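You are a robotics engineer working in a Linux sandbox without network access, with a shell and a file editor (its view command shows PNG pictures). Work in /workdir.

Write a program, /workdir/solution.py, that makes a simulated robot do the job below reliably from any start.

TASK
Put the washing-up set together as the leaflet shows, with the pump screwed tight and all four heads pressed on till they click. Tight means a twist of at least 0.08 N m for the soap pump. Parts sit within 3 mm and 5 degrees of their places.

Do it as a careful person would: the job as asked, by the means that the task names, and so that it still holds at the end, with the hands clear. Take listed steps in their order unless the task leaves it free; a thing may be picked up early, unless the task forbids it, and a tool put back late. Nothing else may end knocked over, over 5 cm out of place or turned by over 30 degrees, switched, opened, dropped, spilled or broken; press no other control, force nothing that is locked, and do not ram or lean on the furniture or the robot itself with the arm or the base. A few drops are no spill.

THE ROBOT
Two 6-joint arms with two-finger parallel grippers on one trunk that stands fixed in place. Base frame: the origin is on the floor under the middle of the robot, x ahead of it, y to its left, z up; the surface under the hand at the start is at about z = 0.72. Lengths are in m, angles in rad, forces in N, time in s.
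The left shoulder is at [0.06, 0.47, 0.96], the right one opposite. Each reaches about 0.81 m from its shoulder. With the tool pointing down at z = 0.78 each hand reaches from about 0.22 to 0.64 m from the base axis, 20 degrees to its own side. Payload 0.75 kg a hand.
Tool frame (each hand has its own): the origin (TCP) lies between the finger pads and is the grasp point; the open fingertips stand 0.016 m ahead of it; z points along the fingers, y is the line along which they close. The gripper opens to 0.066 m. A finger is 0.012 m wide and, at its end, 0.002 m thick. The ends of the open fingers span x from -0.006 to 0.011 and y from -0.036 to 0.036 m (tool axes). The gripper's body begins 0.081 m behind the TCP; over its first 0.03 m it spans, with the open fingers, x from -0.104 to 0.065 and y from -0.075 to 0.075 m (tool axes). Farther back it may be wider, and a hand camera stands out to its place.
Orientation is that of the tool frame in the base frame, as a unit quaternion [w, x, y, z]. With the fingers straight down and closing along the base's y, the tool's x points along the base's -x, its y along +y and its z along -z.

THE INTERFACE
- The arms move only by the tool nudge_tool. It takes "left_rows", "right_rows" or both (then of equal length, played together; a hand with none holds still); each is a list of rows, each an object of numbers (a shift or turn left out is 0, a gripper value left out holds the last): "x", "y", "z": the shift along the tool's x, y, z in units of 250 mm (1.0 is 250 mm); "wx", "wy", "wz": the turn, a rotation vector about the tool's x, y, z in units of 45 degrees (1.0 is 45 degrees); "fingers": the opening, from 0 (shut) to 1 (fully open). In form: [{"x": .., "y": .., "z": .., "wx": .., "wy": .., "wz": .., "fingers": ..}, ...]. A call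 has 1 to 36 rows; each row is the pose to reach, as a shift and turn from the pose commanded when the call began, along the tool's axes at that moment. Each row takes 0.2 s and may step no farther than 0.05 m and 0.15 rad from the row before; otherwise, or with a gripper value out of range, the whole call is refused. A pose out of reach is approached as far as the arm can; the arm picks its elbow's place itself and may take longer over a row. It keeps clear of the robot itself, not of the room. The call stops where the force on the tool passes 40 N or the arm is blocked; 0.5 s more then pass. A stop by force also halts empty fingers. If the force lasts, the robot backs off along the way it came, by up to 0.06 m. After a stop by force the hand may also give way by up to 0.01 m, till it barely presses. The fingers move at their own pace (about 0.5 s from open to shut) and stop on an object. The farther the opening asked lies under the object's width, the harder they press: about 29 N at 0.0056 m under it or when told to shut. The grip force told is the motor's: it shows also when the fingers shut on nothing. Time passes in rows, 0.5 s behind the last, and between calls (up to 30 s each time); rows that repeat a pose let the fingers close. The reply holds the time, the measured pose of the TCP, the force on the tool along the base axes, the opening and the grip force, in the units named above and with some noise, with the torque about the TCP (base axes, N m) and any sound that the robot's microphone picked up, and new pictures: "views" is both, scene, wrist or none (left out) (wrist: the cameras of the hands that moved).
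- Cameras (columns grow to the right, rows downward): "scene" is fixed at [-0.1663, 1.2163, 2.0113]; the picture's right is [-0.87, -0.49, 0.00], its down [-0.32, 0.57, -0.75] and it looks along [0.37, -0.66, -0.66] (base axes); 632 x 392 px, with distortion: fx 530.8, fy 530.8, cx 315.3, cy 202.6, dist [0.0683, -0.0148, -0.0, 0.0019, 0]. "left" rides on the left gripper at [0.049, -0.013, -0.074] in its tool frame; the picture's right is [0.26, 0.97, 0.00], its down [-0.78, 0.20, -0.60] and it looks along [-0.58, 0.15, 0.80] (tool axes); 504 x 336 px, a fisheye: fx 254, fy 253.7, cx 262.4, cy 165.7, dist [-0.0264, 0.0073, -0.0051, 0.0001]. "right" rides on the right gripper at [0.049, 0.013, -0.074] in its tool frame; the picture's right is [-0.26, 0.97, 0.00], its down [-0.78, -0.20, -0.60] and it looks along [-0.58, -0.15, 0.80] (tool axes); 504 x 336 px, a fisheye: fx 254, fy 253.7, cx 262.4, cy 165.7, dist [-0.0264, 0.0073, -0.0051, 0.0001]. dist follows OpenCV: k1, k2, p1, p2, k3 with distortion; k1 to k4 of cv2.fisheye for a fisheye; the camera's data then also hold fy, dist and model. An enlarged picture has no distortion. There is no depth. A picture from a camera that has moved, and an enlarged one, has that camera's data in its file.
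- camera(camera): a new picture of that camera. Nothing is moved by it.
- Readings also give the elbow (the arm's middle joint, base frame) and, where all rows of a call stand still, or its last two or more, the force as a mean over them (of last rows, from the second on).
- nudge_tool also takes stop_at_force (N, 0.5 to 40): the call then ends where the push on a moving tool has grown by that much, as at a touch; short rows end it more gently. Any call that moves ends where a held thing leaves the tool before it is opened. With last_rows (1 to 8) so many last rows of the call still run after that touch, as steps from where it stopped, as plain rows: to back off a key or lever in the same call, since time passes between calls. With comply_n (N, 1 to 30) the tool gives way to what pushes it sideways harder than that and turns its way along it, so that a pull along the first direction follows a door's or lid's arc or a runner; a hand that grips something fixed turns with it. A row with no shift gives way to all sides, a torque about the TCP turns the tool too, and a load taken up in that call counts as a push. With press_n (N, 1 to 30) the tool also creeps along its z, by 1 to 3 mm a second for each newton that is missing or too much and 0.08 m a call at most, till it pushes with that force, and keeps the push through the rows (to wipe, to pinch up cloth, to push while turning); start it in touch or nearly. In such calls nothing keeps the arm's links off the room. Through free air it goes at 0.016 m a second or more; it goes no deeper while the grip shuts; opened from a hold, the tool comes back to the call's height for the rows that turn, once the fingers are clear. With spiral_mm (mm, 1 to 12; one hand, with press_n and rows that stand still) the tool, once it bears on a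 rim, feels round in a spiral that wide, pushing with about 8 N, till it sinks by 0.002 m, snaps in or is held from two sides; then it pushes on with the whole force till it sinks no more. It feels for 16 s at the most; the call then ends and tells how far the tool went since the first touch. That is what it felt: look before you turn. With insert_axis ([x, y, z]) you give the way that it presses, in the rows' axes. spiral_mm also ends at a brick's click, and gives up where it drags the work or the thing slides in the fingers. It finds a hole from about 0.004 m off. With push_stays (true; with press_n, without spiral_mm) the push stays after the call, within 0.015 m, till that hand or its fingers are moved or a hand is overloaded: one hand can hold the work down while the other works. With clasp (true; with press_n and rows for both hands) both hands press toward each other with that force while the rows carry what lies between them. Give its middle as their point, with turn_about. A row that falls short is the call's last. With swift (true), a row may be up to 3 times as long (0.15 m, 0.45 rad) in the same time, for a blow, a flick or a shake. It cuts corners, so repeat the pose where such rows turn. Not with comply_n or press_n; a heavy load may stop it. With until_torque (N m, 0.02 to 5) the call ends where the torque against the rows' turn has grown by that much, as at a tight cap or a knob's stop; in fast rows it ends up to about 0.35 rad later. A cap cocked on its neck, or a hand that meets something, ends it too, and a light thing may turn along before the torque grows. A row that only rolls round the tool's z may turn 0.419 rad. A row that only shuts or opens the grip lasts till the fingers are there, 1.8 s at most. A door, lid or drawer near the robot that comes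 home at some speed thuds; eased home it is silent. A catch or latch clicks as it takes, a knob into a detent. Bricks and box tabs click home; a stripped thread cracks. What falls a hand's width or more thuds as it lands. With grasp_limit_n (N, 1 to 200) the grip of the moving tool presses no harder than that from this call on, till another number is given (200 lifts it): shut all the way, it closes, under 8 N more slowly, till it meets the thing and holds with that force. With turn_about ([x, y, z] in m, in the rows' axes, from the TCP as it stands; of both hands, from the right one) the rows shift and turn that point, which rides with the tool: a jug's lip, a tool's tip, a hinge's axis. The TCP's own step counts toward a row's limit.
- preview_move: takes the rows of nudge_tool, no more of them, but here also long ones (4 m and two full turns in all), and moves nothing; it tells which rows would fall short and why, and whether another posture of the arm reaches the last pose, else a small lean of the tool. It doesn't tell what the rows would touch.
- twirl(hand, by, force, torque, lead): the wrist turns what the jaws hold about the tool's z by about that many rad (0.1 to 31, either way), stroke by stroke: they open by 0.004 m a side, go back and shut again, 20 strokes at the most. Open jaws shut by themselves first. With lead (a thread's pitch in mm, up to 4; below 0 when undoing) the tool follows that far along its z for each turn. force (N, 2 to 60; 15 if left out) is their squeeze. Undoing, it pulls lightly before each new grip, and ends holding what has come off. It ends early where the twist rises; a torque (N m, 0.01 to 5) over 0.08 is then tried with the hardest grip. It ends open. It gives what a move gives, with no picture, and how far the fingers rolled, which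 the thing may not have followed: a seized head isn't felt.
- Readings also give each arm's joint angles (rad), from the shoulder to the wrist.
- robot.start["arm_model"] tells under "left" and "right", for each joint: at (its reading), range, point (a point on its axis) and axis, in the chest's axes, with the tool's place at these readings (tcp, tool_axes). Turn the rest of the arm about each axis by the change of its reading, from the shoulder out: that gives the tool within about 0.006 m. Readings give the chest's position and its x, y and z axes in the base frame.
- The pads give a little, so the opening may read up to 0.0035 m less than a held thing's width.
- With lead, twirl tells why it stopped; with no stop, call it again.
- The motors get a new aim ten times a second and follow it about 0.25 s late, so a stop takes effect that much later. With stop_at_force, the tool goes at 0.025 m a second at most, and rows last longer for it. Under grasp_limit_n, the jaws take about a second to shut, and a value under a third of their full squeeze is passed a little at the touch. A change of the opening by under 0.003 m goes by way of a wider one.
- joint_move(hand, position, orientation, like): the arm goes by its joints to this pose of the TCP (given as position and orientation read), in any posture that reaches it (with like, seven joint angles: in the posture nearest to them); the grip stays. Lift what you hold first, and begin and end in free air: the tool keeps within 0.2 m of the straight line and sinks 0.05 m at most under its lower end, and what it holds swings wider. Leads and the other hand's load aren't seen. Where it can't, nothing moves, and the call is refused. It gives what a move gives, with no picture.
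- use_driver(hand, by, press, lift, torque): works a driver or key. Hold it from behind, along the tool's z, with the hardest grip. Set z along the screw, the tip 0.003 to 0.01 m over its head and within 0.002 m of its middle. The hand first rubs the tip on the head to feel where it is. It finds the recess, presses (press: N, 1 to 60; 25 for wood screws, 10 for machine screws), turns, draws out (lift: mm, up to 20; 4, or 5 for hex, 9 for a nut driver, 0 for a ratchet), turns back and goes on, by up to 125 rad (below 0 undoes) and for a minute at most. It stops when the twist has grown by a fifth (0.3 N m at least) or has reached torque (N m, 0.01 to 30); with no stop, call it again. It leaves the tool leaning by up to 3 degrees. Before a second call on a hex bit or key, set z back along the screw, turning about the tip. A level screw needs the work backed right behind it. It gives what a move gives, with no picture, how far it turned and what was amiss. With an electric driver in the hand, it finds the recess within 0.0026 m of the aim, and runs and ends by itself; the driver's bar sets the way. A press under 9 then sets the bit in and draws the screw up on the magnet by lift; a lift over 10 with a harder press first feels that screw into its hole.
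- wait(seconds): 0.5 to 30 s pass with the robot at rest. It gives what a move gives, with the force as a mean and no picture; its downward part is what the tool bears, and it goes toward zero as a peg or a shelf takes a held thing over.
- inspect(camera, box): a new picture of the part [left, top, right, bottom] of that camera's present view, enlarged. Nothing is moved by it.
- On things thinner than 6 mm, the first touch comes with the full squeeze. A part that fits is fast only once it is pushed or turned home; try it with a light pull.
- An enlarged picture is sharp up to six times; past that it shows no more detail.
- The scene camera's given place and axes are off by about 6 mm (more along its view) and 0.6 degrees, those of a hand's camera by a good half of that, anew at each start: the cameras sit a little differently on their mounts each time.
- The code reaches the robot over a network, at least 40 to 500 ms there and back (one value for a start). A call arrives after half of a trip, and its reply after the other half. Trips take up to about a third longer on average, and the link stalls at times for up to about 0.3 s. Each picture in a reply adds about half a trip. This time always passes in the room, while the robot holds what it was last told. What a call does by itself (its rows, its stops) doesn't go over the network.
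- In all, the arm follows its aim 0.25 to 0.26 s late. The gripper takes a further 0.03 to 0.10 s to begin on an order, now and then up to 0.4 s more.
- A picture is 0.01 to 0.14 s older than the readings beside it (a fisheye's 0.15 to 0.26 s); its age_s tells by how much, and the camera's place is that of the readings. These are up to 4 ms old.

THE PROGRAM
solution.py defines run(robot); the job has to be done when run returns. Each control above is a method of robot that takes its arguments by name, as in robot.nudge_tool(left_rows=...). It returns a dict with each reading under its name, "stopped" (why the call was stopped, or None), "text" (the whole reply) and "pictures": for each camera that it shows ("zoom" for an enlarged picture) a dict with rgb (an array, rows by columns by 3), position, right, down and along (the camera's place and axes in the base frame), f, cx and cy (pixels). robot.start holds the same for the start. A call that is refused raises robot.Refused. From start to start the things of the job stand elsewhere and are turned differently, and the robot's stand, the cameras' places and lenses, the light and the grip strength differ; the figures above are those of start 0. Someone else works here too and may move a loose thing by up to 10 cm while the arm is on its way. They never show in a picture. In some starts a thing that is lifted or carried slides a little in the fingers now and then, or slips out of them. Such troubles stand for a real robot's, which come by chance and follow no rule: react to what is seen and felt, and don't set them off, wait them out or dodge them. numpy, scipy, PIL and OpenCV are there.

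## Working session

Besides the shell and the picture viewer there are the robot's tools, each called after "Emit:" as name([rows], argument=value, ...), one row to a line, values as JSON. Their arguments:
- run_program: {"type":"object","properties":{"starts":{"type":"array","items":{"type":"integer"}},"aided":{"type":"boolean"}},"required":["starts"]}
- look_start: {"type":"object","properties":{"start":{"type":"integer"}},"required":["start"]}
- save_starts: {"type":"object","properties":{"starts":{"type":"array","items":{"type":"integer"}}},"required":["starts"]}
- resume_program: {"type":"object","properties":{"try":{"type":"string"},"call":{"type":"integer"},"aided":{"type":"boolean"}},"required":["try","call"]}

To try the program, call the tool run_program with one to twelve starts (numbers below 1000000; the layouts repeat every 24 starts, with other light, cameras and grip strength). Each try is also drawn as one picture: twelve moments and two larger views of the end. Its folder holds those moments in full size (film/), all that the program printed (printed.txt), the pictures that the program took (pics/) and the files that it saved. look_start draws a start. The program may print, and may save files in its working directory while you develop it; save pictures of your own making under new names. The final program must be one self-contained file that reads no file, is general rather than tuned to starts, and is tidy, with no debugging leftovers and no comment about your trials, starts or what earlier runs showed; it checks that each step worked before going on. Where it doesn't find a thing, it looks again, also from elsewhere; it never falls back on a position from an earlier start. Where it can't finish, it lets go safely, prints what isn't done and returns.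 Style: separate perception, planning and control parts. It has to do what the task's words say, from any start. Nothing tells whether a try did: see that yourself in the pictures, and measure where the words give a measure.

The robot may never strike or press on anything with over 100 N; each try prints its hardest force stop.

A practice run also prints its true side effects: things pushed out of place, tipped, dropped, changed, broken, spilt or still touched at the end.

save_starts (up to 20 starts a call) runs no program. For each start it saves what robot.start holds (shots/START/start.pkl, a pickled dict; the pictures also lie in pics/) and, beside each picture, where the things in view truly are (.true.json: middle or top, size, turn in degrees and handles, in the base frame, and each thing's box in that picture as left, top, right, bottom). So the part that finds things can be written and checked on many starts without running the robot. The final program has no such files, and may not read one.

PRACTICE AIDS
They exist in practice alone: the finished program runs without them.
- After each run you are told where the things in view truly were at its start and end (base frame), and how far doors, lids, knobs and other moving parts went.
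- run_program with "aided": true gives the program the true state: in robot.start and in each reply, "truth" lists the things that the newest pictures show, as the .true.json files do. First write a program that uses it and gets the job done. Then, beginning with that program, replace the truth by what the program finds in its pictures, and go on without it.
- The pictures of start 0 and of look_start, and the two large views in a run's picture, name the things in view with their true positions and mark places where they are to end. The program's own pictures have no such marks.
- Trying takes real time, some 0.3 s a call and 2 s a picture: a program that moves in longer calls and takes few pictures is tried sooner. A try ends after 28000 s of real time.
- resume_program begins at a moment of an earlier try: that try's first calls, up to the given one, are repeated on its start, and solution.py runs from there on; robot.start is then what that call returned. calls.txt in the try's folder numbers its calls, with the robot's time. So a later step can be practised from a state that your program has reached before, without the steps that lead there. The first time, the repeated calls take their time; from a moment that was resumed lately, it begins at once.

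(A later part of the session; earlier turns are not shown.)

View /workdir/tmp/a.png

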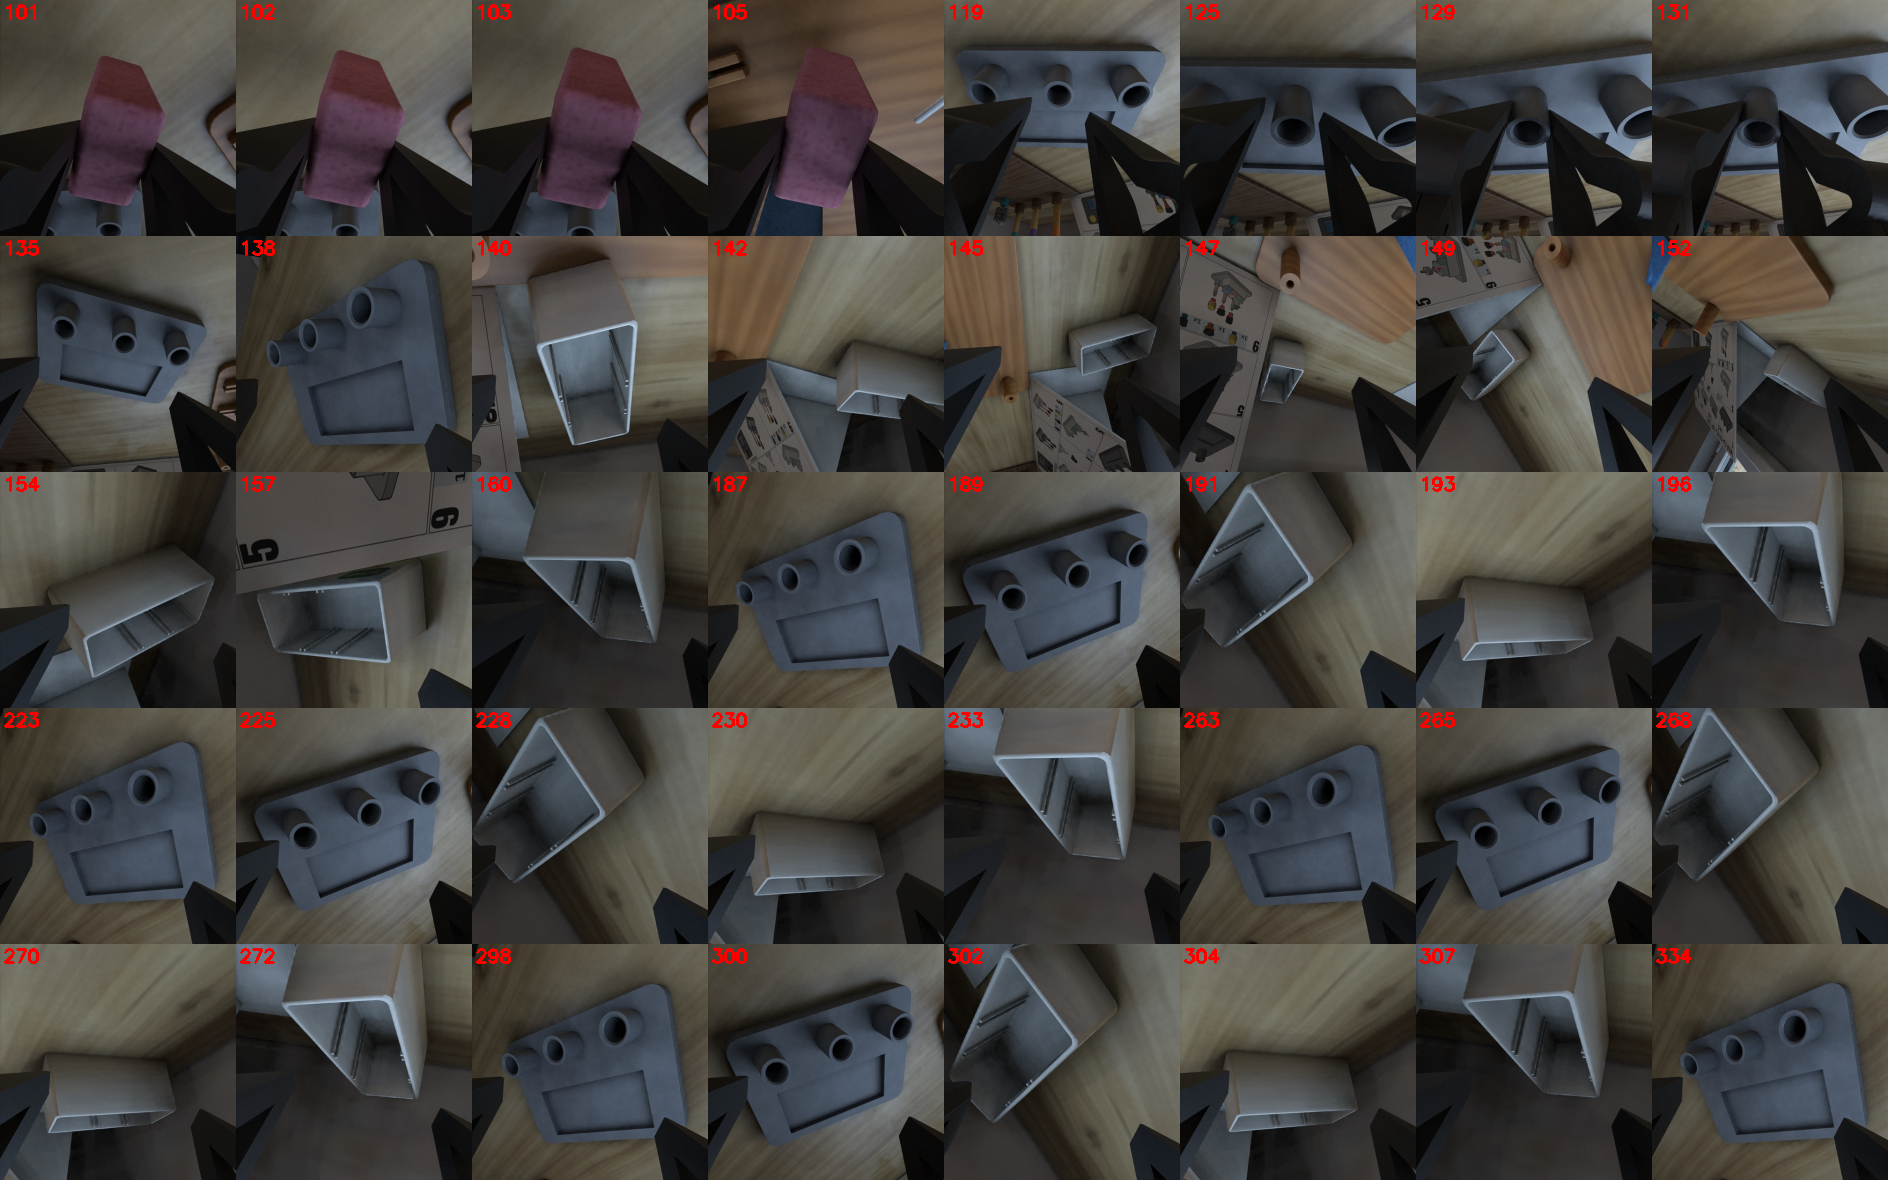

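```bash
cd /workdir && cmp solution.py tmp/final_v3.py && echo same && wc -l solution.py src/*.py && grep -n "drag" src/*.py | head -40
```

```text
same
  3080 solution.py
   130 src/a_geometry.py
   134 src/b_shape.py
   251 src/c_parts.py
    84 src/d_arm.py
    96 src/e_belief.py
   301 src/f_vision.py
   255 src/g_world.py
   219 src/h_finding.py
   256 src/i_routes.py
   329 src/j_grasps.py
   205 src/k_motion.py
   178 src/l_scout.py
   187 src/m_hands.py
   191 src/n_fitting.py
   264 src/o_job.py
  6160 total
src/j_grasps.py:215:def drag_ways(world, relief, part):
src/j_grasps.py:230:def drag_touches(world, side, part):
src/j_grasps.py:245:def plan_drag(world, part):
src/j_grasps.py:247:    relief, drags = Relief(world, [part]), []
src/j_grasps.py:248:    ways, way_costs = drag_ways(world, relief, part)
src/j_grasps.py:250:        for touch, cost in zip(*drag_touches(world, side, part)):
src/j_grasps.py:254:            drags.append(Drag(costs.min(), side, touch, ways[costs.argmin()]))
src/j_grasps.py:255:    return cheapest(drags)
src/m_hands.py:145:    def drag(self, part, drag):
src/m_hands.py:147:        world, motion, side = self.world, self.motion, drag.side
src/m_hands.py:148:        hold = inverse(world.pose(part)) @ drag.touch
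src/m_hands.py:150:        motion.travel({side: shift(z=40 * MM) @ drag.touch}, FULL_OPENING)
src/m_hands.py:156:            world.put(part, shift(*drag.way / 2) @ world.pose(part), spread(4, 4))
src/m_hands.py:157:            for stretch in [shift(*drag.way / 4)] * 4:
src/o_job.py:159:        drag = plan_drag(self.world, part)
src/o_job.py:160:        if drag.side:
src/o_job.py:161:            self.hands.drag(part, drag)
```

```bash
cd /workdir && sed -n 1,329p src/j_grasps.py
```

```text
@dataclass
class Grasp:
    hold: np.ndarray        # the tool's pose in the part's frame
    width: float
    back: float             # how far the tool has to back off to be clear of the part
    cost: float
    firm: bool
    sink: float = 0.0
    spare: float = 14 * MM  # by how much the fingers open wider than the part

    @property
    def opening(self):
        return min(self.width + self.spare, FULL_OPENING)

    @property
    def parting(self):
        return min(self.width + 8 * MM, FULL_OPENING)

    def at(self, hold):
        return replace(self, hold=hold)


@lru_cache(None)
def grasps_of(part):
    grasps = []
    for pinch in part.pinches:
        place = np.array([pinch.x, pinch.y, pinch.height]) * MM
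        between = pose(rot_z(pinch.turn * DEG) @ rot_x(pinch.slope * DEG), place)
        for angle, roll in itertools.product(range(pinch.angles[0], pinch.angles[1] + 1, 10), (0, np.pi)):
            hold = between @ pose(rot_y(np.pi + angle * DEG) @ rot_z(roll)) @ shift(*-PINCH_POINT)
            points = apply(inverse(hold), part.spots[0])
            near = (np.abs(points[:, 0]) < 20 * MM) & (np.abs(points[:, 1]) < 40 * MM)
            grasps.append(Grasp(hold, pinch.width * MM, 38 * MM - points[near, 2].min(), pinch.cost, pinch.firm,
                                pinch.sink * MM))
    return grasps


@lru_cache(None)
def makeshift_grasps_of(part):
    """Shallow and slanting pinches, for getting a part out of an awkward or far spot."""
    grasps = []
    for grasp, lean, slant in itertools.product(grasps_of(part), (0, 5), (0, -12, 12, -28, 28)):
        askew = pose(rot_y(lean * DEG) @ rot_x(slant * DEG), PINCH_POINT)
        hold = grasp.hold @ askew @ shift(*-PINCH_POINT - 2 * MM * UP)
        x, y, z = apply(inverse(hold), part.spots[0]).T
        passed = np.abs(y[(np.abs(x - PINCH_POINT[0]) < 6 * MM) & (np.abs(y) < 45 * MM) & (z < 16 * MM)])
        spare = max(2 * passed.max(initial=0) - grasp.width, 0) + 8 * MM
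        if grasp.width + spare < FULL_OPENING + 8 * MM:
            grasps.append(replace(grasp, hold=hold, cost=grasp.cost + 1 + abs(slant) / 15, firm=False, spare=spare))
    return grasps


def posture_cost(side, joints):
    """Stretched elbows, straight wrists and joints near their ends work badly."""
    ease, q = ARMS[side].ease(joints), np.moveaxis(joints, -1, 0)
    shortfalls = (1.1 - q[2]) / 0.55, (0.6 - q[4]) / 0.4, (0.25 - ease) / 0.3
    cost = sum(np.maximum(s, 0) ** 2 for s in shortfalls) + 0.05 * q[3] ** 2 + 0.03 * q[5] ** 2
    return np.where(ease > 0.04, cost, np.inf)


@lru_cache(None)
def hand_cloud(side, millimetres):
    shapes = ARMS[side].hand_shapes(np.eye(4), millimetres * MM)
    return [apply(at, shape.scatter(500)[0]) for shape, at in shapes]


def room_between_hands(giver, given, taken):
    """The room to spare with both hands on the part, coming and going along their own axes."""
    relative = inverse(given.hold) @ taken.hold
    spare = min(norm(apply(relative, PINCH_POINT) - PINCH_POINT) - 15 * MM, (0.12 - relative[2, 2]) * 40 * MM, 4 * MM)
    if spare > 0:
        shut, opened = (hand_cloud(giver, round(opening / MM)) for opening in (given.width, given.opening))
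        tree = cKDTree(np.vstack(shut + opened))
        for opening, back in ((taken.width, 0), (taken.opening, 0), (taken.opening, 15 * MM)):
            for points, room in zip(hand_cloud(OTHER[giver], round(opening / MM)), (7 * MM, 7 * MM, 30 * MM)):
                gaps = tree.query(apply(relative @ shift(z=-back), points), distance_upper_bound=room + spare)[0]
                spare = min(spare, gaps.min() - room)
                if spare <= 0:
                    return spare
    return spare


MEETING_POSES = pose(Rotation.random(900, random_state=0).as_matrix(),
                     np.tile([(0.38, 0, 1.02), (0.36, 0.1, 1.02), (0.36, -0.1, 1.02)], (300, 1)))


@dataclass
class Step:
    """A planned move of one hand, with the cost of it and of all that follows."""
    cost: float = np.inf
    side: str = None
    grasp: Grasp = None
    at: np.ndarray = None   # the part's pose


def cheapest(steps):
    return min([Step(), *steps], key=lambda step: step.cost)


class GraspPlanner:
    """Finds how to bring a part to one of its goal poses: in one hand, or passed to the other."""

    PASSING, REVERSING = 1.3, 2.0
    LIFT = 40 * MM

    def __init__(self, world, part, goals, rise, exact=True, grasps=grasps_of, goal_costs=(0,)):
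        self.world, self.part, self.rise, self.exact, self.grasps = world, part, rise, exact, grasps(part)
        self.relief = (SpoutRelief if PUMP_HEAD in world.riders(part) else Relief)(world, [part])
        self.goals = (np.reshape(goals, (-1, 1, 4, 4)) @ part.symmetries).reshape(-1, 4, 4)
        self.goal_costs = np.repeat(goal_costs, len(part.symmetries))

    def _best(self, side, grasp, poses, rise, opening, tilt_cost=0.8, extra=0.0):
        """The best of a part's poses for having it in this grasp there, coming from above or going up."""
        tools, extra, bulk = poses @ grasp.hold, np.broadcast_to(extra, len(poses)), Bulk(side, opening)
        possible = (tools[:, 2, 2] < 0.05) & (bulk.bottom(tools) > TABLE + 1 * MM)
        cost = np.where(possible, extra + posture_cost(side, ARMS[side].solve(tools)), np.inf)
        some = np.argsort(cost)[:min(14, np.isfinite(cost).sum())]
        if not len(some):
            return Step()
        tools = tools[some]
        ways = np.stack([tools, tools @ shift(z=-grasp.back / 2), tools @ shift(z=-grasp.back), shift(z=rise) @ tools])
        room = bulk.room(self.relief, ways[:3]).min(axis=0)
        sight = np.linspace(ARMS[side].mount[:3, 3], PINCH_POINT, 8)[:5]
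        blind = self.relief.room(spread_points(tools, sight)).min(axis=1) < 3 * MM
        cost = (extra[some] + np.array([1, 0.01, 0.2, 0.3]) @ posture_cost(side, self.world.joints_for(side, ways))
                + np.where(room > 1 * MM, 2.5 * np.exp(-room / (3.5 * MM)), np.inf)
                + tilt_cost * (1 + tools[:, 2, 2]) + 0.6 * blind)
        return Step(cost.min(), side, grasp, poses[some[cost.argmin()]])

    def placing(self, side, grasp):
        if self.exact and not grasp.firm:
            return Step()
        tilt_cost = 2.5 if self.exact else 0.8
        return self._best(side, grasp, self.goals, self.rise, grasp.parting, tilt_cost, self.goal_costs)

    @cached_property
    def placings(self):
        return {side: [self.placing(side, grasp) for grasp in self.grasps] for side in ARMS}

    def passing(self, giver, given, worst=np.inf):
        """How and where the other hand best takes the part over."""
        taker, best = OTHER[giver], Step(worst)
        symmetries = self.part.symmetries if self.part.fold else self.part.symmetries[::3]
        tools = MEETING_POSES
        own = 0.5 * posture_cost(giver, ARMS[giver].solve(tools))
        tools, own = tools[own < 0.4], own[own < 0.4]
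        placings = [step for step in self.placings[taker] if step.side]
        for placing in sorted(placings, key=lambda step: step.cost + step.grasp.cost):
            onward = self.PASSING + placing.cost + placing.grasp.cost
            if not onward + 0.2 < best.cost:
                break
            for symmetry in symmetries:
                taken = placing.grasp.at(symmetry @ placing.grasp.hold)
                spare = room_between_hands(giver, given, taken)
                if spare > 0:
                    tightness = 1 - spare / (4 * MM)
                    best = cheapest([best, self._meeting(giver, given, taken, tools, own + onward + tightness)])
        return best if best.side else Step()

    def _meeting(self, giver, given, taken, tools, cost):
        taker, poses = OTHER[giver], tools @ inverse(given.hold)
        others = poses @ taken.hold
        stations = (taker, others, 0), (taker, others, taken.back + 0.03), (giver, tools, given.back + 0.03)
        cost = cost + 0.3 * (1 + given.hold[:3, 2] @ taken.hold[:3, 2]) + sum(
            0.25 * posture_cost(side, ARMS[side].solve(at @ shift(z=-back))) for side, at, back in stations)
        for k in np.argsort(cost)[:8]:
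            at_ease = all(Bulk(side, FULL_OPENING).room(self.relief, at) > 25 * MM
                          and ARMS[side].ease(self.world.joints_for(side, at)) > 0.1
                          for side, at in ((giver, tools[k]), (taker, others[k])))
            if at_ease and room_between_arms(self.world, giver, tools[k], others[k], -11) > 0:
                return Step(cost[k], taker, taken, poses[k])
        return Step()

    def drawing(self, way):
        """How best to take hold of the part for drawing it along a way, and the pose to which it then gets.

        A grasp far from its middle would swing it round, and is only good for a first stretch.
        """
        picks = [self._best(side, grasp, self.goals, 0, grasp.opening) for side in ARMS for grasp in self.grasps]
        halts, short_by, steps = np.array(way[2:]), np.linspace(1, 0, len(way) - 2), []
        for pick in (pick for pick in picks if pick.cost < np.inf):
            extra = 8 * (np.sqrt(short_by) + pick.grasp.cost * (1 - short_by))
            end = self._best(pick.side, pick.grasp, halts, 0, pick.grasp.opening, extra=extra)
            steps.append(replace(end, cost=pick.grasp.cost + pick.cost + end.cost))
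        return cheapest(steps)

    def picking(self, lift=LIFT, may_pass=True):
        """How best to take the part from where it lies; of a reversible part either end may be taken for the top."""
        poses, extra = self.world.pose(self.part) @ self.part.symmetries, 0.0
        if self.part.reversible:
            poses = np.concatenate([poses, self.part.turned_over(poses, 180)])
            extra = self.REVERSING * (poses[:, 2, 2] < -0.5)
        picks = [(self._best(side, grasp, poses, lift, grasp.opening, extra=extra), placing)
                 for side in ARMS for grasp, placing in zip(self.grasps, self.placings[side])]
        picks = sorted(((pick.cost + pick.grasp.cost, pick, placing) for pick, placing in picks if pick.cost < np.inf),
                       key=lambda item: item[0])
        best = cheapest(Step(cost + placing.cost, pick.side, pick.grasp, pick.at) for cost, pick, placing in picks)
        for cost, pick, _ in picks[:24] if may_pass else ():
            passing = self.passing(pick.side, pick.grasp, best.cost - cost)
            best = cheapest([best, Step(cost + passing.cost, pick.side, pick.grasp, pick.at)])
        return best


@dataclass
class Drag:
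    """A planned stroke of the shut fingertips that draws a part over the table."""
    cost: float
    side: str
    touch: np.ndarray       # the tool's pose when it bears on the part
    way: np.ndarray


def drag_ways(world, relief, part):
    """The level ways that are open to a part, and how awkward the place at the end of each is."""
    ways = 0.07 * rot_z(np.arange(0, 360, 15) * DEG)[:, 0]
    points = apply(world.pose(part), part.spots[0]) + 4 * MM * UP
    swept = points + ways[:, None, None] * np.linspace(0, 1, 8)[:, None, None]
    buried = (relief.heights(swept) > swept[..., 2]).sum(axis=2)
    scraping, ends = buried.max(axis=1) - buried[:, 0], swept[:, -1]
    distances = np.min([norm((ends.mean(axis=1) - arm.shoulder)[:, :2], axis=1) for arm in ARMS.values()], axis=0)
    room = relief.room(ends * [1, 1, 0] + UP * points[:, 2].min(), beside_only=True).min(axis=1).clip(0)
    costs = 15 * np.abs(distances - 0.42) - 40 * room + 0.3 * scraping
    rolls_away = (part.fold == 0) & (np.abs(unit(ways) @ np.cross(world.pose(part)[:3, 2], UP)) > 0.75)
    good = (scraping < 12) & world.on_table(ends.mean(axis=1), 0.05) & ~rolls_away
    return ways[good], costs[good]


def drag_touches(world, side, part):
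    """The best tool poses for bearing on a part's top, and how awkward each is."""
    relief, at = Relief(world), world.pose(part)
    points = apply(at, part.spots[0])
    tops = points[(part.spots[1] @ at[2, :3] > 0.7) & (relief.heights(points) < points[:, 2] + 3 * MM)][::2]
    facings = [rot_z(heading_from(side, at[:3, 3])) @ rot_y(np.pi - pitch * DEG) @ rot_z(roll * DEG)
               for pitch in (10, 25, 40, 48) for roll in range(-120, 121, 60)]
    touches = (pose(place=tops)[:, None] @ pose(np.array(facings)) @ shift(*-FINGERTIP)).reshape(-1, 4, 4)
    off_middle = np.repeat(norm((tops - world.middle(part))[:, :2], axis=1), len(facings))
    costs = 60 * off_middle + 0.3 * posture_cost(side, ARMS[side].solve(touches))
    costs[Bulk(side, 0).room(relief, shift(z=10 * MM) @ touches) <= 0] = np.inf
    best = np.argsort(costs)[:min(40, np.isfinite(costs).sum())]
    return touches[best], costs[best]


def plan_drag(world, part):
    """How best to draw a part by its top to where it can be gripped."""
    relief, drags = Relief(world, [part]), []
    ways, way_costs = drag_ways(world, relief, part)
    for side in ARMS if len(ways) else ():
        for touch, cost in zip(*drag_touches(world, side, part)):
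            tools = pose(place=ways[:, None] * np.linspace(0, 1, 5)[:, None] + 10 * MM * UP) @ touch
            costs = cost + way_costs + 0.2 * posture_cost(side, world.joints_for(side, tools)).max(axis=1)
            costs[Bulk(side, 0).room(relief, tools).min(axis=1) < 4 * MM] = np.inf
            drags.append(Drag(costs.min(), side, touch, ways[costs.argmin()]))
    return cheapest(drags)


def stand_way(world, goal):
    """The stand's poses on a straight slide to a place."""
    at = world.pose(STAND)
    return [shift(*share * (goal - at[:2, 3])) @ at for share in np.linspace(0, 1, 8)]


def in_stands_way(world, goal, things, margin):
    way = stand_way(world, goal)
    found = []
    for part in things:
        if part in world.known:
            points = apply(world.pose(part), part.shape.edge_points[::5])
            distances = [STAND.distance_beside(at, points).min() for at in way]
            if min(distances) < min(margin, distances[0] - 1 * MM) or distances[0] == 0 and part in LOOSE:
                found.append(part)
    return found


def stand_cost(world, place):
    """How awkward the work would be with the stand at a place."""
    at = pose(world.pose(STAND)[:3, :3], (*place, TABLE))
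    seats = np.array([(-39, -27, 0), (28, -27, 0), (47.5, -27, 0), (-65, 45, 0), (65, 45, 0)]) * MM
    left, right = (norm((apply(at, seats) - arm.shoulder)[:, :2], axis=1) for arm in ARMS.values())
    either = np.minimum(left, right)
    reaches = np.array([left[:2].max(), right[:2].max(), left[3:].max(), right[3:].max(), either[:3].max()])
    return np.sum((np.maximum(reaches - (0.535, 0.6, 0.63, 0.59, 0.555), 0) / (0.03, 0.03, 0.03, 0.03, 0.015)) ** 2)


def plan_stand(world):
    """Where to slide the stand so that both arms reach all its seats."""
    here = world.pose(STAND)[:2, 3]
    near_edge = here[0] - apply(world.pose(STAND), STAND.shape.corners)[:, 0].min()
    places = np.mgrid[BASE_FRONT + near_edge + 0.04:0.5:0.015, -0.12:0.12:0.015].reshape(2, -1).T
    costs = np.array([stand_cost(world, place) + 1.3 + 3 * norm(place - here) for place in places])
    cramped = (max(places[0, 0] - here[0], 0) / 0.016) ** 2
    best = stand_cost(world, here) + cramped, here
    for k in np.argsort(costs):
        if costs[k] < best[0] and not in_stands_way(world, places[k], (BEECH, WALNUT), 12 * MM):
            cost = costs[k] + 0.7 * len(in_stands_way(world, places[k], LOOSE, 28 * MM))
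            best = min(best, (cost, places[k]), key=lambda item: item[0])
    return best[1]


def free_places(world, part, keep_clear, for_sides, tried):
    """Resting poses on open spots for these arms, away from the stand's given poses, and how awkward each is.

    The more spots have been tried in vain, the more it matters to turn the part the right way up.
    """
    relief, middle = Relief(world, [part]), part.shape.middle
    grid = pose(place=np.mgrid[0.295:0.62:0.025, -0.55:0.56:0.025, 0:1].reshape(3, -1).T)
    places, costs = [], []
    for rest in part.rests + part.topples:
        quarter_turns = np.ceil(abs(rest[0] - part.rests[0][0]) / 90)
        awkward = 1.0 if rest in part.topples else quarter_turns * (1.5 + 3 * len(tried))
        yaws = np.arange(0, 360 / (1 if rest[0] % 180 else part.fold or 12), 30) * DEG
        poses = (grid[:, None] @ [part.resting(rest, yaw, UP) for yaw in yaws]).reshape(-1, 4, 4)
        points = spread_points(poses, middle + 1.2 * (part.spots[0][::7] - middle))
        floor = world.floor(points)
        poses[:, 2, 3] += floor[:, 0] - TABLE
        room = relief.room(points * [1, 1, 0] + UP * (TABLE + BOARD_THICKNESS + 10 * MM), beside_only=True).min(axis=1)
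        good = (room >= 12 * MM) & (np.ptp(floor, axis=1) == 0) & world.on_table(points, 0.03).all(axis=1)
        for at in keep_clear:
            good &= STAND.distance_beside(at, points).min(axis=1) > 0.05
        distances = {side: norm((points.mean(axis=1) - arm.shoulder)[:, :2], axis=1) for side, arm in ARMS.items()}
        for giver, taker in itertools.product(ARMS, for_sides):
            cost = ((distances[taker] - 0.44) / 0.13) ** 4 + 0.3 * np.abs(poses[:, 1, 3])
            cost += 25 * (Relief.RADII[-1] - room)
            cost += sum(2 * (norm(poses[:, :3, 3] - spot, axis=1) < 0.12) for spot in tried)
            some = [k for k in np.argsort(cost) if good[k] and distances[giver][k] < 0.69][:max(3 * len(yaws), 10)]
            places.append(poses[some])
            costs.append(cost[some] + awkward)
    return np.concatenate(places), np.concatenate(costs)
```

```bash
cd /workdir && sed -n 1,187p src/m_hands.py
```

```text
class Hands:
    """Takes hold of parts, passes them from hand to hand and lets go of them."""

    FULL_SQUEEZE = 200

    def __init__(self, world, eyes, motion):
        self.world, self.eyes, self.motion = world, eyes, motion
        self.grasps = {}

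    def grasp_of(self, side):
        """The grasp as it is now."""
        return self.grasps[side].at(inverse(self.world.pose(self.world.held[side])) @ self.world.tool(side))

    def reach(self, side, part, grasp, run_up=0.0):
        """Bring the open fingers round a part, and make sure that it is still there."""
        world, motion = self.world, self.motion

        def track():
            home = world.pose(part) @ grasp.hold
            return Track(side, home, -home[:3, 2], PINCH_POINT)

        motion.travel({side: track().at(grasp.back + run_up)}, grasp.opening)
        self._confirm(side, part)
        self.grasps[side] = grasp
        if not (motion.advance(track(), grasp.back - 14 * MM, 30 * MM) and self._enter(track(), grasp.back - 16 * MM)):
            raise Trouble(f"the fingers met something on their way to the {part.name}")
        world.belief.loosen(part.name, 0.1 * world.jump(part))
        self._confirm(side, part)
        motion.centre(track(), 0, 2.2 * MM, 3)
        if grasp.sink:
            motion.line(side, track().at(-grasp.sink), 3 * MM)

    def _enter(self, track, start):
        self.motion.centre(track, start, 2 * MM)
        return self.motion.advance(track, 0, 13 * MM) or self.motion.height(track) < 3 * MM

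    def _confirm(self, side, part):
        if not self._as_expected(side, part):
            raise Trouble(f"the {part.name} is not where it was")

    def _as_expected(self, side, part):
        return self.eyes.is_hidden(side, part) or self.eyes.look(side, part)[0]

    def close(self, side, part):
        """Shut the fingers; that centres the part between them and turns it square to them."""
        world, grasp = self.world, self.grasps[side]
        self.motion.grip(side, 0)
        if not self.grips(side):
            raise Trouble(f"the fingers did not get hold of the {part.name}")
        at = inverse(world.tool(side)) @ world.pose(part)
        between = at @ grasp.hold @ shift(*PINCH_POINT)
        squared = pose(rot_between(between[:3, 1], (0, 1, 0)), between[:3, 3] * [1, 0, 1]) @ shift(*-between[:3, 3])
        world.put(part, squared @ at, spread(0.3, 0.3), ARMS[side].tool)
        world.held[side] = part
        world.belief.loosen(part.name, 0.1 * world.jump(part))

    def check_hold(self, side):
        """See how the part sits in the fingers, as it may have slid."""
        world, part = self.world, self.world.held[side]
        world.belief.loosen(part.name, 0.02 * world.jump(part))
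        if not self._as_expected(side, part):
            raise Trouble(f"the {part.name} is not seen in the hand")
        if not self.grips(side):
            self.grasps[side] = replace(self.grasps[side], width=world.openings[side], firm=False)
            raise Trouble(f"the fingers have slid off their place on the {part.name}")

    def is_empty(self, side):
        return not 0.9 * MM < self.world.openings[side] or self.motion.reply[f"{side}_grasp_force"] < 3

    def grips(self, side):
        """Whether the fingers stand as far apart as their part is wide."""
        grasp, opening = self.grasps[side], self.world.openings[side]
        widest = max(grasp.width + 5 * MM, grasp.opening - 9 * MM)
        return not self.is_empty(side) and grasp.width - 8 * MM < opening < widest

    def reach_as_planned(self, part, step):
        self.motion.park(OTHER[step.side])
        self.reach(step.side, part, step.grasp.at(inverse(self.world.pose(part)) @ step.at @ step.grasp.hold))

    def pick(self, part, step, lift):
        world, side = self.world, step.side
        racked = part in DIVIDERS and world.pose(part)[2, 2] > 0.9 and part not in world.riders(HOLDER)
        if part.reversible:
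            world.relabel(part, step.at)
        self.reach_as_planned(part, step)
        self.close(side, part)
        if racked:
            self._unrack(side, part)
            self.motion.rise(side, lift)
        elif lift:
            self._lift(side, part, lift)
        self.check_hold(side)

    def _lift(self, side, part, height):
        """A part that slides as it is lifted would be lost on the way, and is put back."""
        world, motion = self.world, self.motion
        at, hold = world.pose(part), self.grasp_of(side).hold
        motion.rise(side, height)
        seen = self._as_expected(side, part)
        if seen and self.grips(side) and norm(apply(self.grasp_of(side).hold - hold, PINCH_POINT)) < 6 * MM:
            return
        if not self.is_empty(side):
            way_back = apply(at, part.shape.middle) - world.middle(part)
            motion.advance(Track(side, shift(*way_back) @ world.tool(side), UP, PINCH_POINT), -10 * MM, 4 * MM)
        self.let_go(side)
        raise Trouble(f"the {part.name} slid in the fingers")

    def _unrack(self, side, part):
        """A divider that leans in its rails jams there and would take the board along: straighten it first."""
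        world, motion = self.world, self.motion
        at, hold, board = world.pose(part), self.grasp_of(side).hold, world.pose(BEECH)
        for lean in (1.5, 0, 3):
            upright = pose(rot_between(at[:3, 2], UP + lean * DEG * board[:3, 0]) @ at[:3, :3], at[:3, 3])
            for height in (1, 6, 13, 22):
                motion.line(side, shift(z=height * MM) @ upright @ hold, 3 * MM)
                motion.learn(side)
            seen = self.eyes.look(side, BEECH, focus=circle_about(at[:3, 3], 0.07))[0]
            if seen and apply(world.pose(BEECH) @ inverse(board), at[:3, 3])[2] - at[2, 3] < 9 * MM:
                return
            world.put(BEECH, board, spread((5, 5, 0.5), (0.2, 0.2, 2)))
        motion.line(side, at @ hold, 3 * MM)
        self.let_go(side)
        raise Trouble(f"the {part.name} sticks in its rails")

    def slide_stand(self, step):
        """The stand is too heavy to lift, so it is drawn over the table by one of its sockets."""
        world, motion, side = self.world, self.motion, step.side
        motion.park(OTHER[side])
        self.reach(side, STAND, step.grasp)
        motion.grip(side, 0)
        aim = shift(z=2 * MM) @ world.tool(side)
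        for _ in range(8):
            way = (step.at - world.pose(STAND))[:2, 3]
            if norm(way) < 10 * MM or not self.grips(side):
                break
            before, aim = world.tool(side), shift(*unit(way) * min(norm(way), 0.06)) @ aim
            motion.line(side, aim, 6 * MM)
            gone = -motion.miss(side, before, PINCH_POINT)
            world.put(STAND, shift(*gone[:2]) @ world.pose(STAND), spread((4, 4, 0.3), (0.2, 0.2, 5)))
            self._confirm(side, STAND)
        self.let_go(side)

    def drag(self, part, drag):
        """Bear on a part with the shut fingertips and draw it along, bearing on it anew after each stretch."""
        world, motion, side = self.world, self.motion, drag.side
        hold = inverse(world.pose(part)) @ drag.touch
        motion.park(OTHER[side])
        motion.travel({side: shift(z=40 * MM) @ drag.touch}, FULL_OPENING)
        self._confirm(side, part)
        motion.grip(side, 0)
        track = Track(side, world.pose(part) @ hold, UP, FINGERTIP)
        if motion.advance(track, 15 * MM, 12 * MM):
            motion.centre(track, 12 * MM, 2 * MM, 3)
            world.put(part, shift(*drag.way / 2) @ world.pose(part), spread(4, 4))
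            for stretch in [shift(*drag.way / 4)] * 4:
                motion.advance(track, -25 * MM, 3 * MM)
                motion.line(side, stretch @ motion.wanted(side), 5 * MM)
                track.home = stretch @ track.home
        motion.relax(side)
        motion.rise(side, 50 * MM)

    def hand_over(self, giver, step):
        world, part = self.world, self.world.held[giver]
        self.motion.park(step.side)
        self.motion.travel({giver: step.at @ self.grasp_of(giver).hold})
        self.check_hold(giver)
        self.reach(step.side, part, step.grasp, 30 * MM)
        self.close(step.side, part)
        del world.held[giver]
        self.let_go(giver, run_out=30 * MM)
        self.motion.park(giver)
        self.check_hold(step.side)

    def let_go(self, side, run_out=0.0):
        """Open the fingers a little and draw them off the part."""
        world, motion, grasp = self.world, self.motion, self.grasps[side]
        if side in world.held:
            part = world.held.pop(side)
            if world.belief.nodes[part.name].parent == ARMS[side].tool:
                world.belief.attach(part.name, None)
                world.belief.loosen(part.name, spread(1.5, 2))
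        motion.relax(side)
        motion.grip(side, grasp.parting, grasp_limit_n=self.FULL_SQUEEZE)
        del self.grasps[side]
        motion.line(side, world.tool(side) @ shift(z=-grasp.back - run_out), 10 * MM)
```

```bash
cd /workdir && sed -n 1,264p src/o_job.py
```

```text
# ======================================================================================
# Control: the job
# ======================================================================================

class Job:
    """Works through the leaflet."""

    DETOUR = 2.0
    CENTRED = 1.4 * MM, 3 * DEG         # a part just put in a roomy seat is set right if it is farther off its place
    NEAR = 2.4 * MM, 4 * DEG            # the same for any other part
    ASTRAY = 9 * MM, 25 * DEG           # a part that is farther off is not in its seat at all

    def __init__(self, robot):
        self.world = World(robot.start)
        self.eyes, self.motion = Eyes(robot, self.world), Motion(robot, self.world)
        self.scout = Scout(self.world, self.eyes, self.motion)
        self.hands = Hands(self.world, self.eyes, self.motion)
        self.fitter = Fitter(self.world, self.eyes, self.motion, self.scout, self.hands)
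        self.screwer = Screwer(self.world, self.eyes, self.motion, self.hands)
        self.to_do, self.tries_in_hand = list(LEAFLET), 0

    def work(self):
        for part in self.attempt(self.scout.take_stock, tries=3):
            with suppress(Trouble):
                self.attempt(self.scout.locate, part, tries=1)
        for part in LOOSE:
            with suppress(Trouble):
                self.attempt(self.secure, part, tries=2)
        self.attempt(self.bring_stand_near)
        for seat in LEAFLET:
            self.complete(seat)
            self.to_do.remove(seat)
            if seat.part is BLOCKS["pink"] or not self.to_do:
                self.review()

    def complete(self, seat):
        self.attempt(self.fit, seat, tries=8, then=self.check_stand)
        if seat.joint == "screw":
            self.attempt(self.tighten, seat, then=self.check_stand)
        if seat.part in (PUMP, PUMP_HEAD):
            self.inspect(SEATS[DISPENSER], self.CENTRED)
        elif seat.joint == "loose":
            self.attempt(self.set_right, seat, self.CENTRED if seat.roomy else self.NEAR, then=self.check_stand)

    def review(self):
        for seat in LEAFLET:
            if seat.roomy and seat not in self.to_do:
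                self.inspect(seat, self.NEAR)

    def inspect(self, seat, limit):
        """See to a part that later steps may have nudged."""
        self.attempt(self.scout.check, seat)
        self.attempt(self.set_right, seat, limit, then=self.check_stand)

    def attempt(self, action, *arguments, tries=5, then=None):
        """Do something; after each trouble get clear, do what is to be done then, and begin again."""
        for count in range(tries):
            try:
                if count and then:
                    then()
                return action(*arguments)
            except Trouble as trouble:
                print(f"Trouble: {trouble}.")
                self.recover()
                if count == tries - 1:
                    raise

    def recover(self):
        """Get the hands into free air, with whatever they still hold."""
        world, hands = self.world, self.hands
        for side in sorted(hands.grasps, key=lambda s: s in world.held):
            part = world.held.get(side)
            with suppress(Trouble):
                if part and not hands.is_empty(side):
                    points = apply(world.pose(part), part.spots[0])
                    sunk = (Relief(world).layers[Relief.cells(points)][:, 4] - points[:, 2]).max()
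                    self.motion.relax(side)
                    self.motion.rise(side, max(sunk + 20 * MM, 0))
                else:
                    if part:
                        world.forget(part)
                    hands.let_go(side)

    def finish(self):
        """Put down what is still in a hand, and take the hands away."""
        for part in list(self.world.held.values()):
            with suppress(Trouble):
                self.attempt(self.clear_away, part, [self.world.pose(STAND)], tries=1)
        for side in [*ARMS, *ARMS]:
            with suppress(Trouble):
                self.motion.park(side)
        if self.to_do:
            print("Not done: " + ", ".join(f"{seat.part.name} on {seat.on.name}" for seat in self.to_do) + ".")
        else:
            print("The washing-up set is put together.")

    def secure(self, part):
        """Put a part that might roll off the table in a safe place."""
        world = self.world
        if part in world.known and (world.holder_of(part) or world.is_perched(part)):
            self.clear_away(part, stand_way(world, plan_stand(world)))

    def check_stand(self):
        """See that the stand is still there, and in reach."""
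        self.motion.park(*sorted(ARMS, key=lambda side: side in self.world.held))
        if self.world.held:
            self.scout.locate(STAND)
        else:
            self.bring_stand_near()

    def bring_stand_near(self):
        """Slide the stand to where both arms can work on it."""
        world = self.world
        self.scout.locate(STAND)
        for _ in range(4):
            goal = plan_stand(world)
            if norm(goal - world.pose(STAND)[:2, 3]) < 12 * MM:
                return
            strays = [part for part in LOOSE if part not in world.riders(STAND)]
            for part in in_stands_way(world, goal, strays, 28 * MM):
                self.attempt(self.clear_away, part, stand_way(world, goal))
            step = GraspPlanner(world, STAND, world.pose(STAND), 0, exact=False).drawing(stand_way(world, goal))
            if not step.side:
                return
            self.hands.slide_stand(step)
            self.scout.locate(STAND)

    def clear_away(self, part, keep_clear):
        if not self.world.holder_of(part):
            self.scout.locate(part)
        self.move_aside(part, *self.plan_aside(part, keep_clear))

    def plan_aside(self, part, keep_clear, for_sides=tuple(ARMS), tried=()):
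        places, costs = free_places(self.world, part, keep_clear, for_sides, tried)
        for grasps in (grasps_of, makeshift_grasps_of):
            planner = GraspPlanner(self.world, part, places, 30 * MM, False, grasps, costs)
            step = planner.picking(may_pass=False)
            if step.side:
                break
        return planner, step

    def move_aside(self, part, planner, step):
        if not self.world.holder_of(part):
            if not step.side:
                self.dislodge(part)
                raise Trouble(f"the {part.name} could not be gripped where it lay")
            self.hands.pick(part, step, planner.LIFT)
        side = self.world.holder_of(part)
        step = planner.placing(side, self.hands.grasp_of(side))
        if not step.side:
            step = planner.placing(side, self.hands.grasps[side])
        if not step.side:
            raise Trouble(f"there is no place to put the {part.name}")
        self.fitter.set_down(step.side, step.at)

    def dislodge(self, part):
        drag = plan_drag(self.world, part)
        if drag.side:
            self.hands.drag(part, drag)

    def fetch(self, seat):
        """Take the part up; one that lies awkwardly is first put in a better spot."""
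        world, part, spots = self.world, seat.part, []
        for detours in range(5):
            self.scout.locate(part)
            spots.append(world.middle(part))
            planner = GraspPlanner(world, part, world.seated_pose(seat), seat.hover)
            able = [side for side in ARMS if cheapest(planner.placings[side]).side]
            if not able:
                raise Trouble(f"no hand reaches the place of the {part.name}")
            step = planner.picking()
            if step.cost > self.DETOUR + 1.5 + 3 * detours:
                planner, aside = self.plan_aside(part, [world.pose(STAND)], able if detours else ARMS, spots[1:])
                if aside.cost + self.DETOUR <= step.cost:
                    self.move_aside(part, planner, aside)
                    continue
            return self.hands.pick(part, step, GraspPlanner.LIFT)
        raise Trouble(f"there is no good grip for the {part.name}")

    def fit(self, seat):
        """Get a part into its seat, from wherever it is by now; one that will not go in is taken up anew."""
        world = self.world
        if not world.in_seat(seat):
            if world.holder_of(seat.part) and self.tries_in_hand >= 3:
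                self.clear_away(seat.part, [world.pose(STAND)])
            if not world.holder_of(seat.part):
                self.tries_in_hand = 0
                self.fetch(seat)
            self.tries_in_hand += 1
            step = self.make_ready(seat)
            self.fitter.insert(step.side, seat, step.at)
        self.verify(seat)

    def make_ready(self, seat):
        """Plan how the held part goes in, and pass it to the other hand if that is better."""
        world, hands, side = self.world, self.hands, self.world.holder_of(seat.part)
        planner = GraspPlanner(world, seat.part, world.seated_pose(seat), seat.hover)
        step = Step()
        if self.eyes.look(side, seat.part)[0]:
            step = planner.placing(side, hands.grasp_of(side))
            passing = planner.passing(side, hands.grasp_of(side), step.cost)
            if passing.side:
                hands.hand_over(side, passing)
                step = planner.placing(passing.side, hands.grasp_of(passing.side))
        if not step.side:
            self.clear_away(seat.part, [world.pose(STAND)])
            raise Trouble(f"the {seat.part.name} could not be fitted as it was held")
        return step

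    def verify(self, seat):
        """Make sure that a part is in its seat, from where the cameras are or else from new viewpoints."""
        world, focus = self.world, self.scout.joint_of(seat)
        seen = sum(self.eyes.look(side, seat.on, seat.part, focus=focus)[1] for side in ARMS)
        if seen < 2:
            seen = self.scout.check(seat)
        astray = np.any(np.subtract(world.misfit(seat), (seat.proud * MM, 0)) > self.ASTRAY)
        if (astray or not seen) and seat.joint != "click":
            world.belief.attach(seat.part.name, None)
            raise Trouble(f"the {seat.part.name} is not in its place")

    def tighten(self, seat):
        if not self.world.in_seat(seat):
            self.fit(seat)
        step = self.screwer.plan()
        if not step.side:
            raise Trouble("the pump cannot be reached from above")
        self.screwer.screw(seat, step)
        self.scout.watch(step.side, seat)
        if self.world.misfit(seat)[0] > 4 * MM:
            raise Trouble("the pump is tight before it is all the way down")

    def set_right(self, seat, limit):
        """Take hold of a part that a second look too finds askew in its seat, and centre it."""
        world = self.world

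        def sits_right():
            return np.all(np.less(world.misfit(seat), limit))

        if not world.in_seat(seat):
            self.fit(seat)
        for _ in range(5):
            if sits_right() or self.scout.check(seat) and sits_right():
                return
            step = GraspPlanner(world, seat.part, world.pose(seat.part), 0).picking(0, may_pass=False)
            if not step.side:
                break
            self.hands.pick(seat.part, step, 0)
            self.fitter.adjust(step.side, seat)
            self.verify(seat)
            limit = self.CENTRED if seat.roomy else self.NEAR
        distance, angle = world.misfit(seat)
        print(f"The {seat.part.name} sits {distance / MM:.1f} mm and {angle / DEG:.1f} degrees from its place.")


def run(robot):
    job = Job(robot)
    try:
        job.work()
    except (Trouble, robot.Refused) as trouble:
        print(f"Giving up: {trouble}.")
    finally:
        job.finish()
```

```bash
cd /workdir && ls | head -50; ls tries 2>/dev/null | tail -3; d=$(ls -d */055_start142 2>/dev/null); echo $d; ls $d; cat $d/printed.txt | head -40; sed -n 125,200p $d/calls.txt | cut -c1-170
```

```text
build.sh
dev
n.sh
pics
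rep.py
runs
shots
show.py
solution.py
src
start0
tmp
runs/055_start142
calls.txt
film
film.png
pics
printed.txt
solution.py
Trouble: the holder could not be gripped where it lay.
Trouble: the holder could not be gripped where it lay.
Trouble: the holder could not be gripped where it lay.
Trouble: the holder could not be gripped where it lay.
Trouble: the holder could not be gripped where it lay.
Trouble: the holder could not be gripped where it lay.
Trouble: the holder could not be gripped where it lay.
Trouble: the holder could not be gripped where it lay.
Giving up: the holder could not be gripped where it lay.
Not done: holder on stand, divider 1 on holder, divider 2 on holder, dispenser on holder, pump on dispenser, pump head on pump, blue block on holder, pink block on holder, teal handle on stand, orange handle on stand, purple handle on stand, teal head on teal handle, orange head on orange handle, purple head on purple handle.
125 205.4 s nudge_tool
126 205.5 s inspect
127 210.3 s nudge_tool
128 210.4 s inspect
129 218.8 s nudge_tool
130 218.9 s inspect
131 224.9 s nudge_tool
132 225.0 s inspect
133 251.6 s nudge_tool
134 251.7 s inspect
135 253.6 s nudge_tool
136 254.8 s nudge_tool
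137 255.7 s nudge_tool
138 256.5 s nudge_tool
139 257.3 s nudge_tool
140 258.1 s nudge_tool
141 258.9 s nudge_tool
142 259.8 s nudge_tool
143 261.2 s nudge_tool
144 262.0 s nudge_tool
145 262.8 s nudge_tool
146 263.6 s nudge_tool
147 264.4 s nudge_tool
148 265.2 s nudge_tool
149 266.3 s nudge_tool
150 267.1 s nudge_tool
151 268.0 s nudge_tool
152 269.4 s nudge_tool
153 270.8 s nudge_tool
154 272.2 s nudge_tool
155 273.6 s nudge_tool
156 275.1 s nudge_tool
157 278.4 s nudge_tool
158 281.4 s nudge_tool
159 281.5 s inspect
160 284.5 s nudge_tool
161 284.6 s inspect
162 290.4 s nudge_tool
163 290.5 s inspect
164 294.6 s nudge_tool
165 294.7 s inspect
166 313.2 s nudge_tool
167 313.2 s inspect
168 315.0 s nudge_tool
169 316.0 s nudge_tool
170 317.2 s nudge_tool
171 318.2 s nudge_tool
172 319.0 s nudge_tool
173 320.1 s nudge_tool
174 320.9 s nudge_tool
175 321.7 s nudge_tool
176 322.5 s nudge_tool
177 324.0 s nudge_tool
178 324.9 s nudge_tool
179 325.7 s nudge_tool
180 326.5 s nudge_tool
181 327.3 s nudge_tool
182 328.1 s nudge_tool
183 328.9 s nudge_tool
184 329.7 s nudge_tool
185 330.6 s nudge_tool
186 331.9 s nudge_tool
187 333.3 s nudge_tool
188 334.7 s nudge_tool
189 336.1 s nudge_tool
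190 337.8 s nudge_tool
191 341.1 s nudge_tool
192 343.9 s nudge_tool
193 344.0 s inspect
194 346.9 s nudge_tool
195 347.0 s inspect
196 352.4 s nudge_tool
197 352.4 s inspect
198 356.5 s nudge_tool
199 356.6 s inspect
200 373.9 s nudge_tool
```

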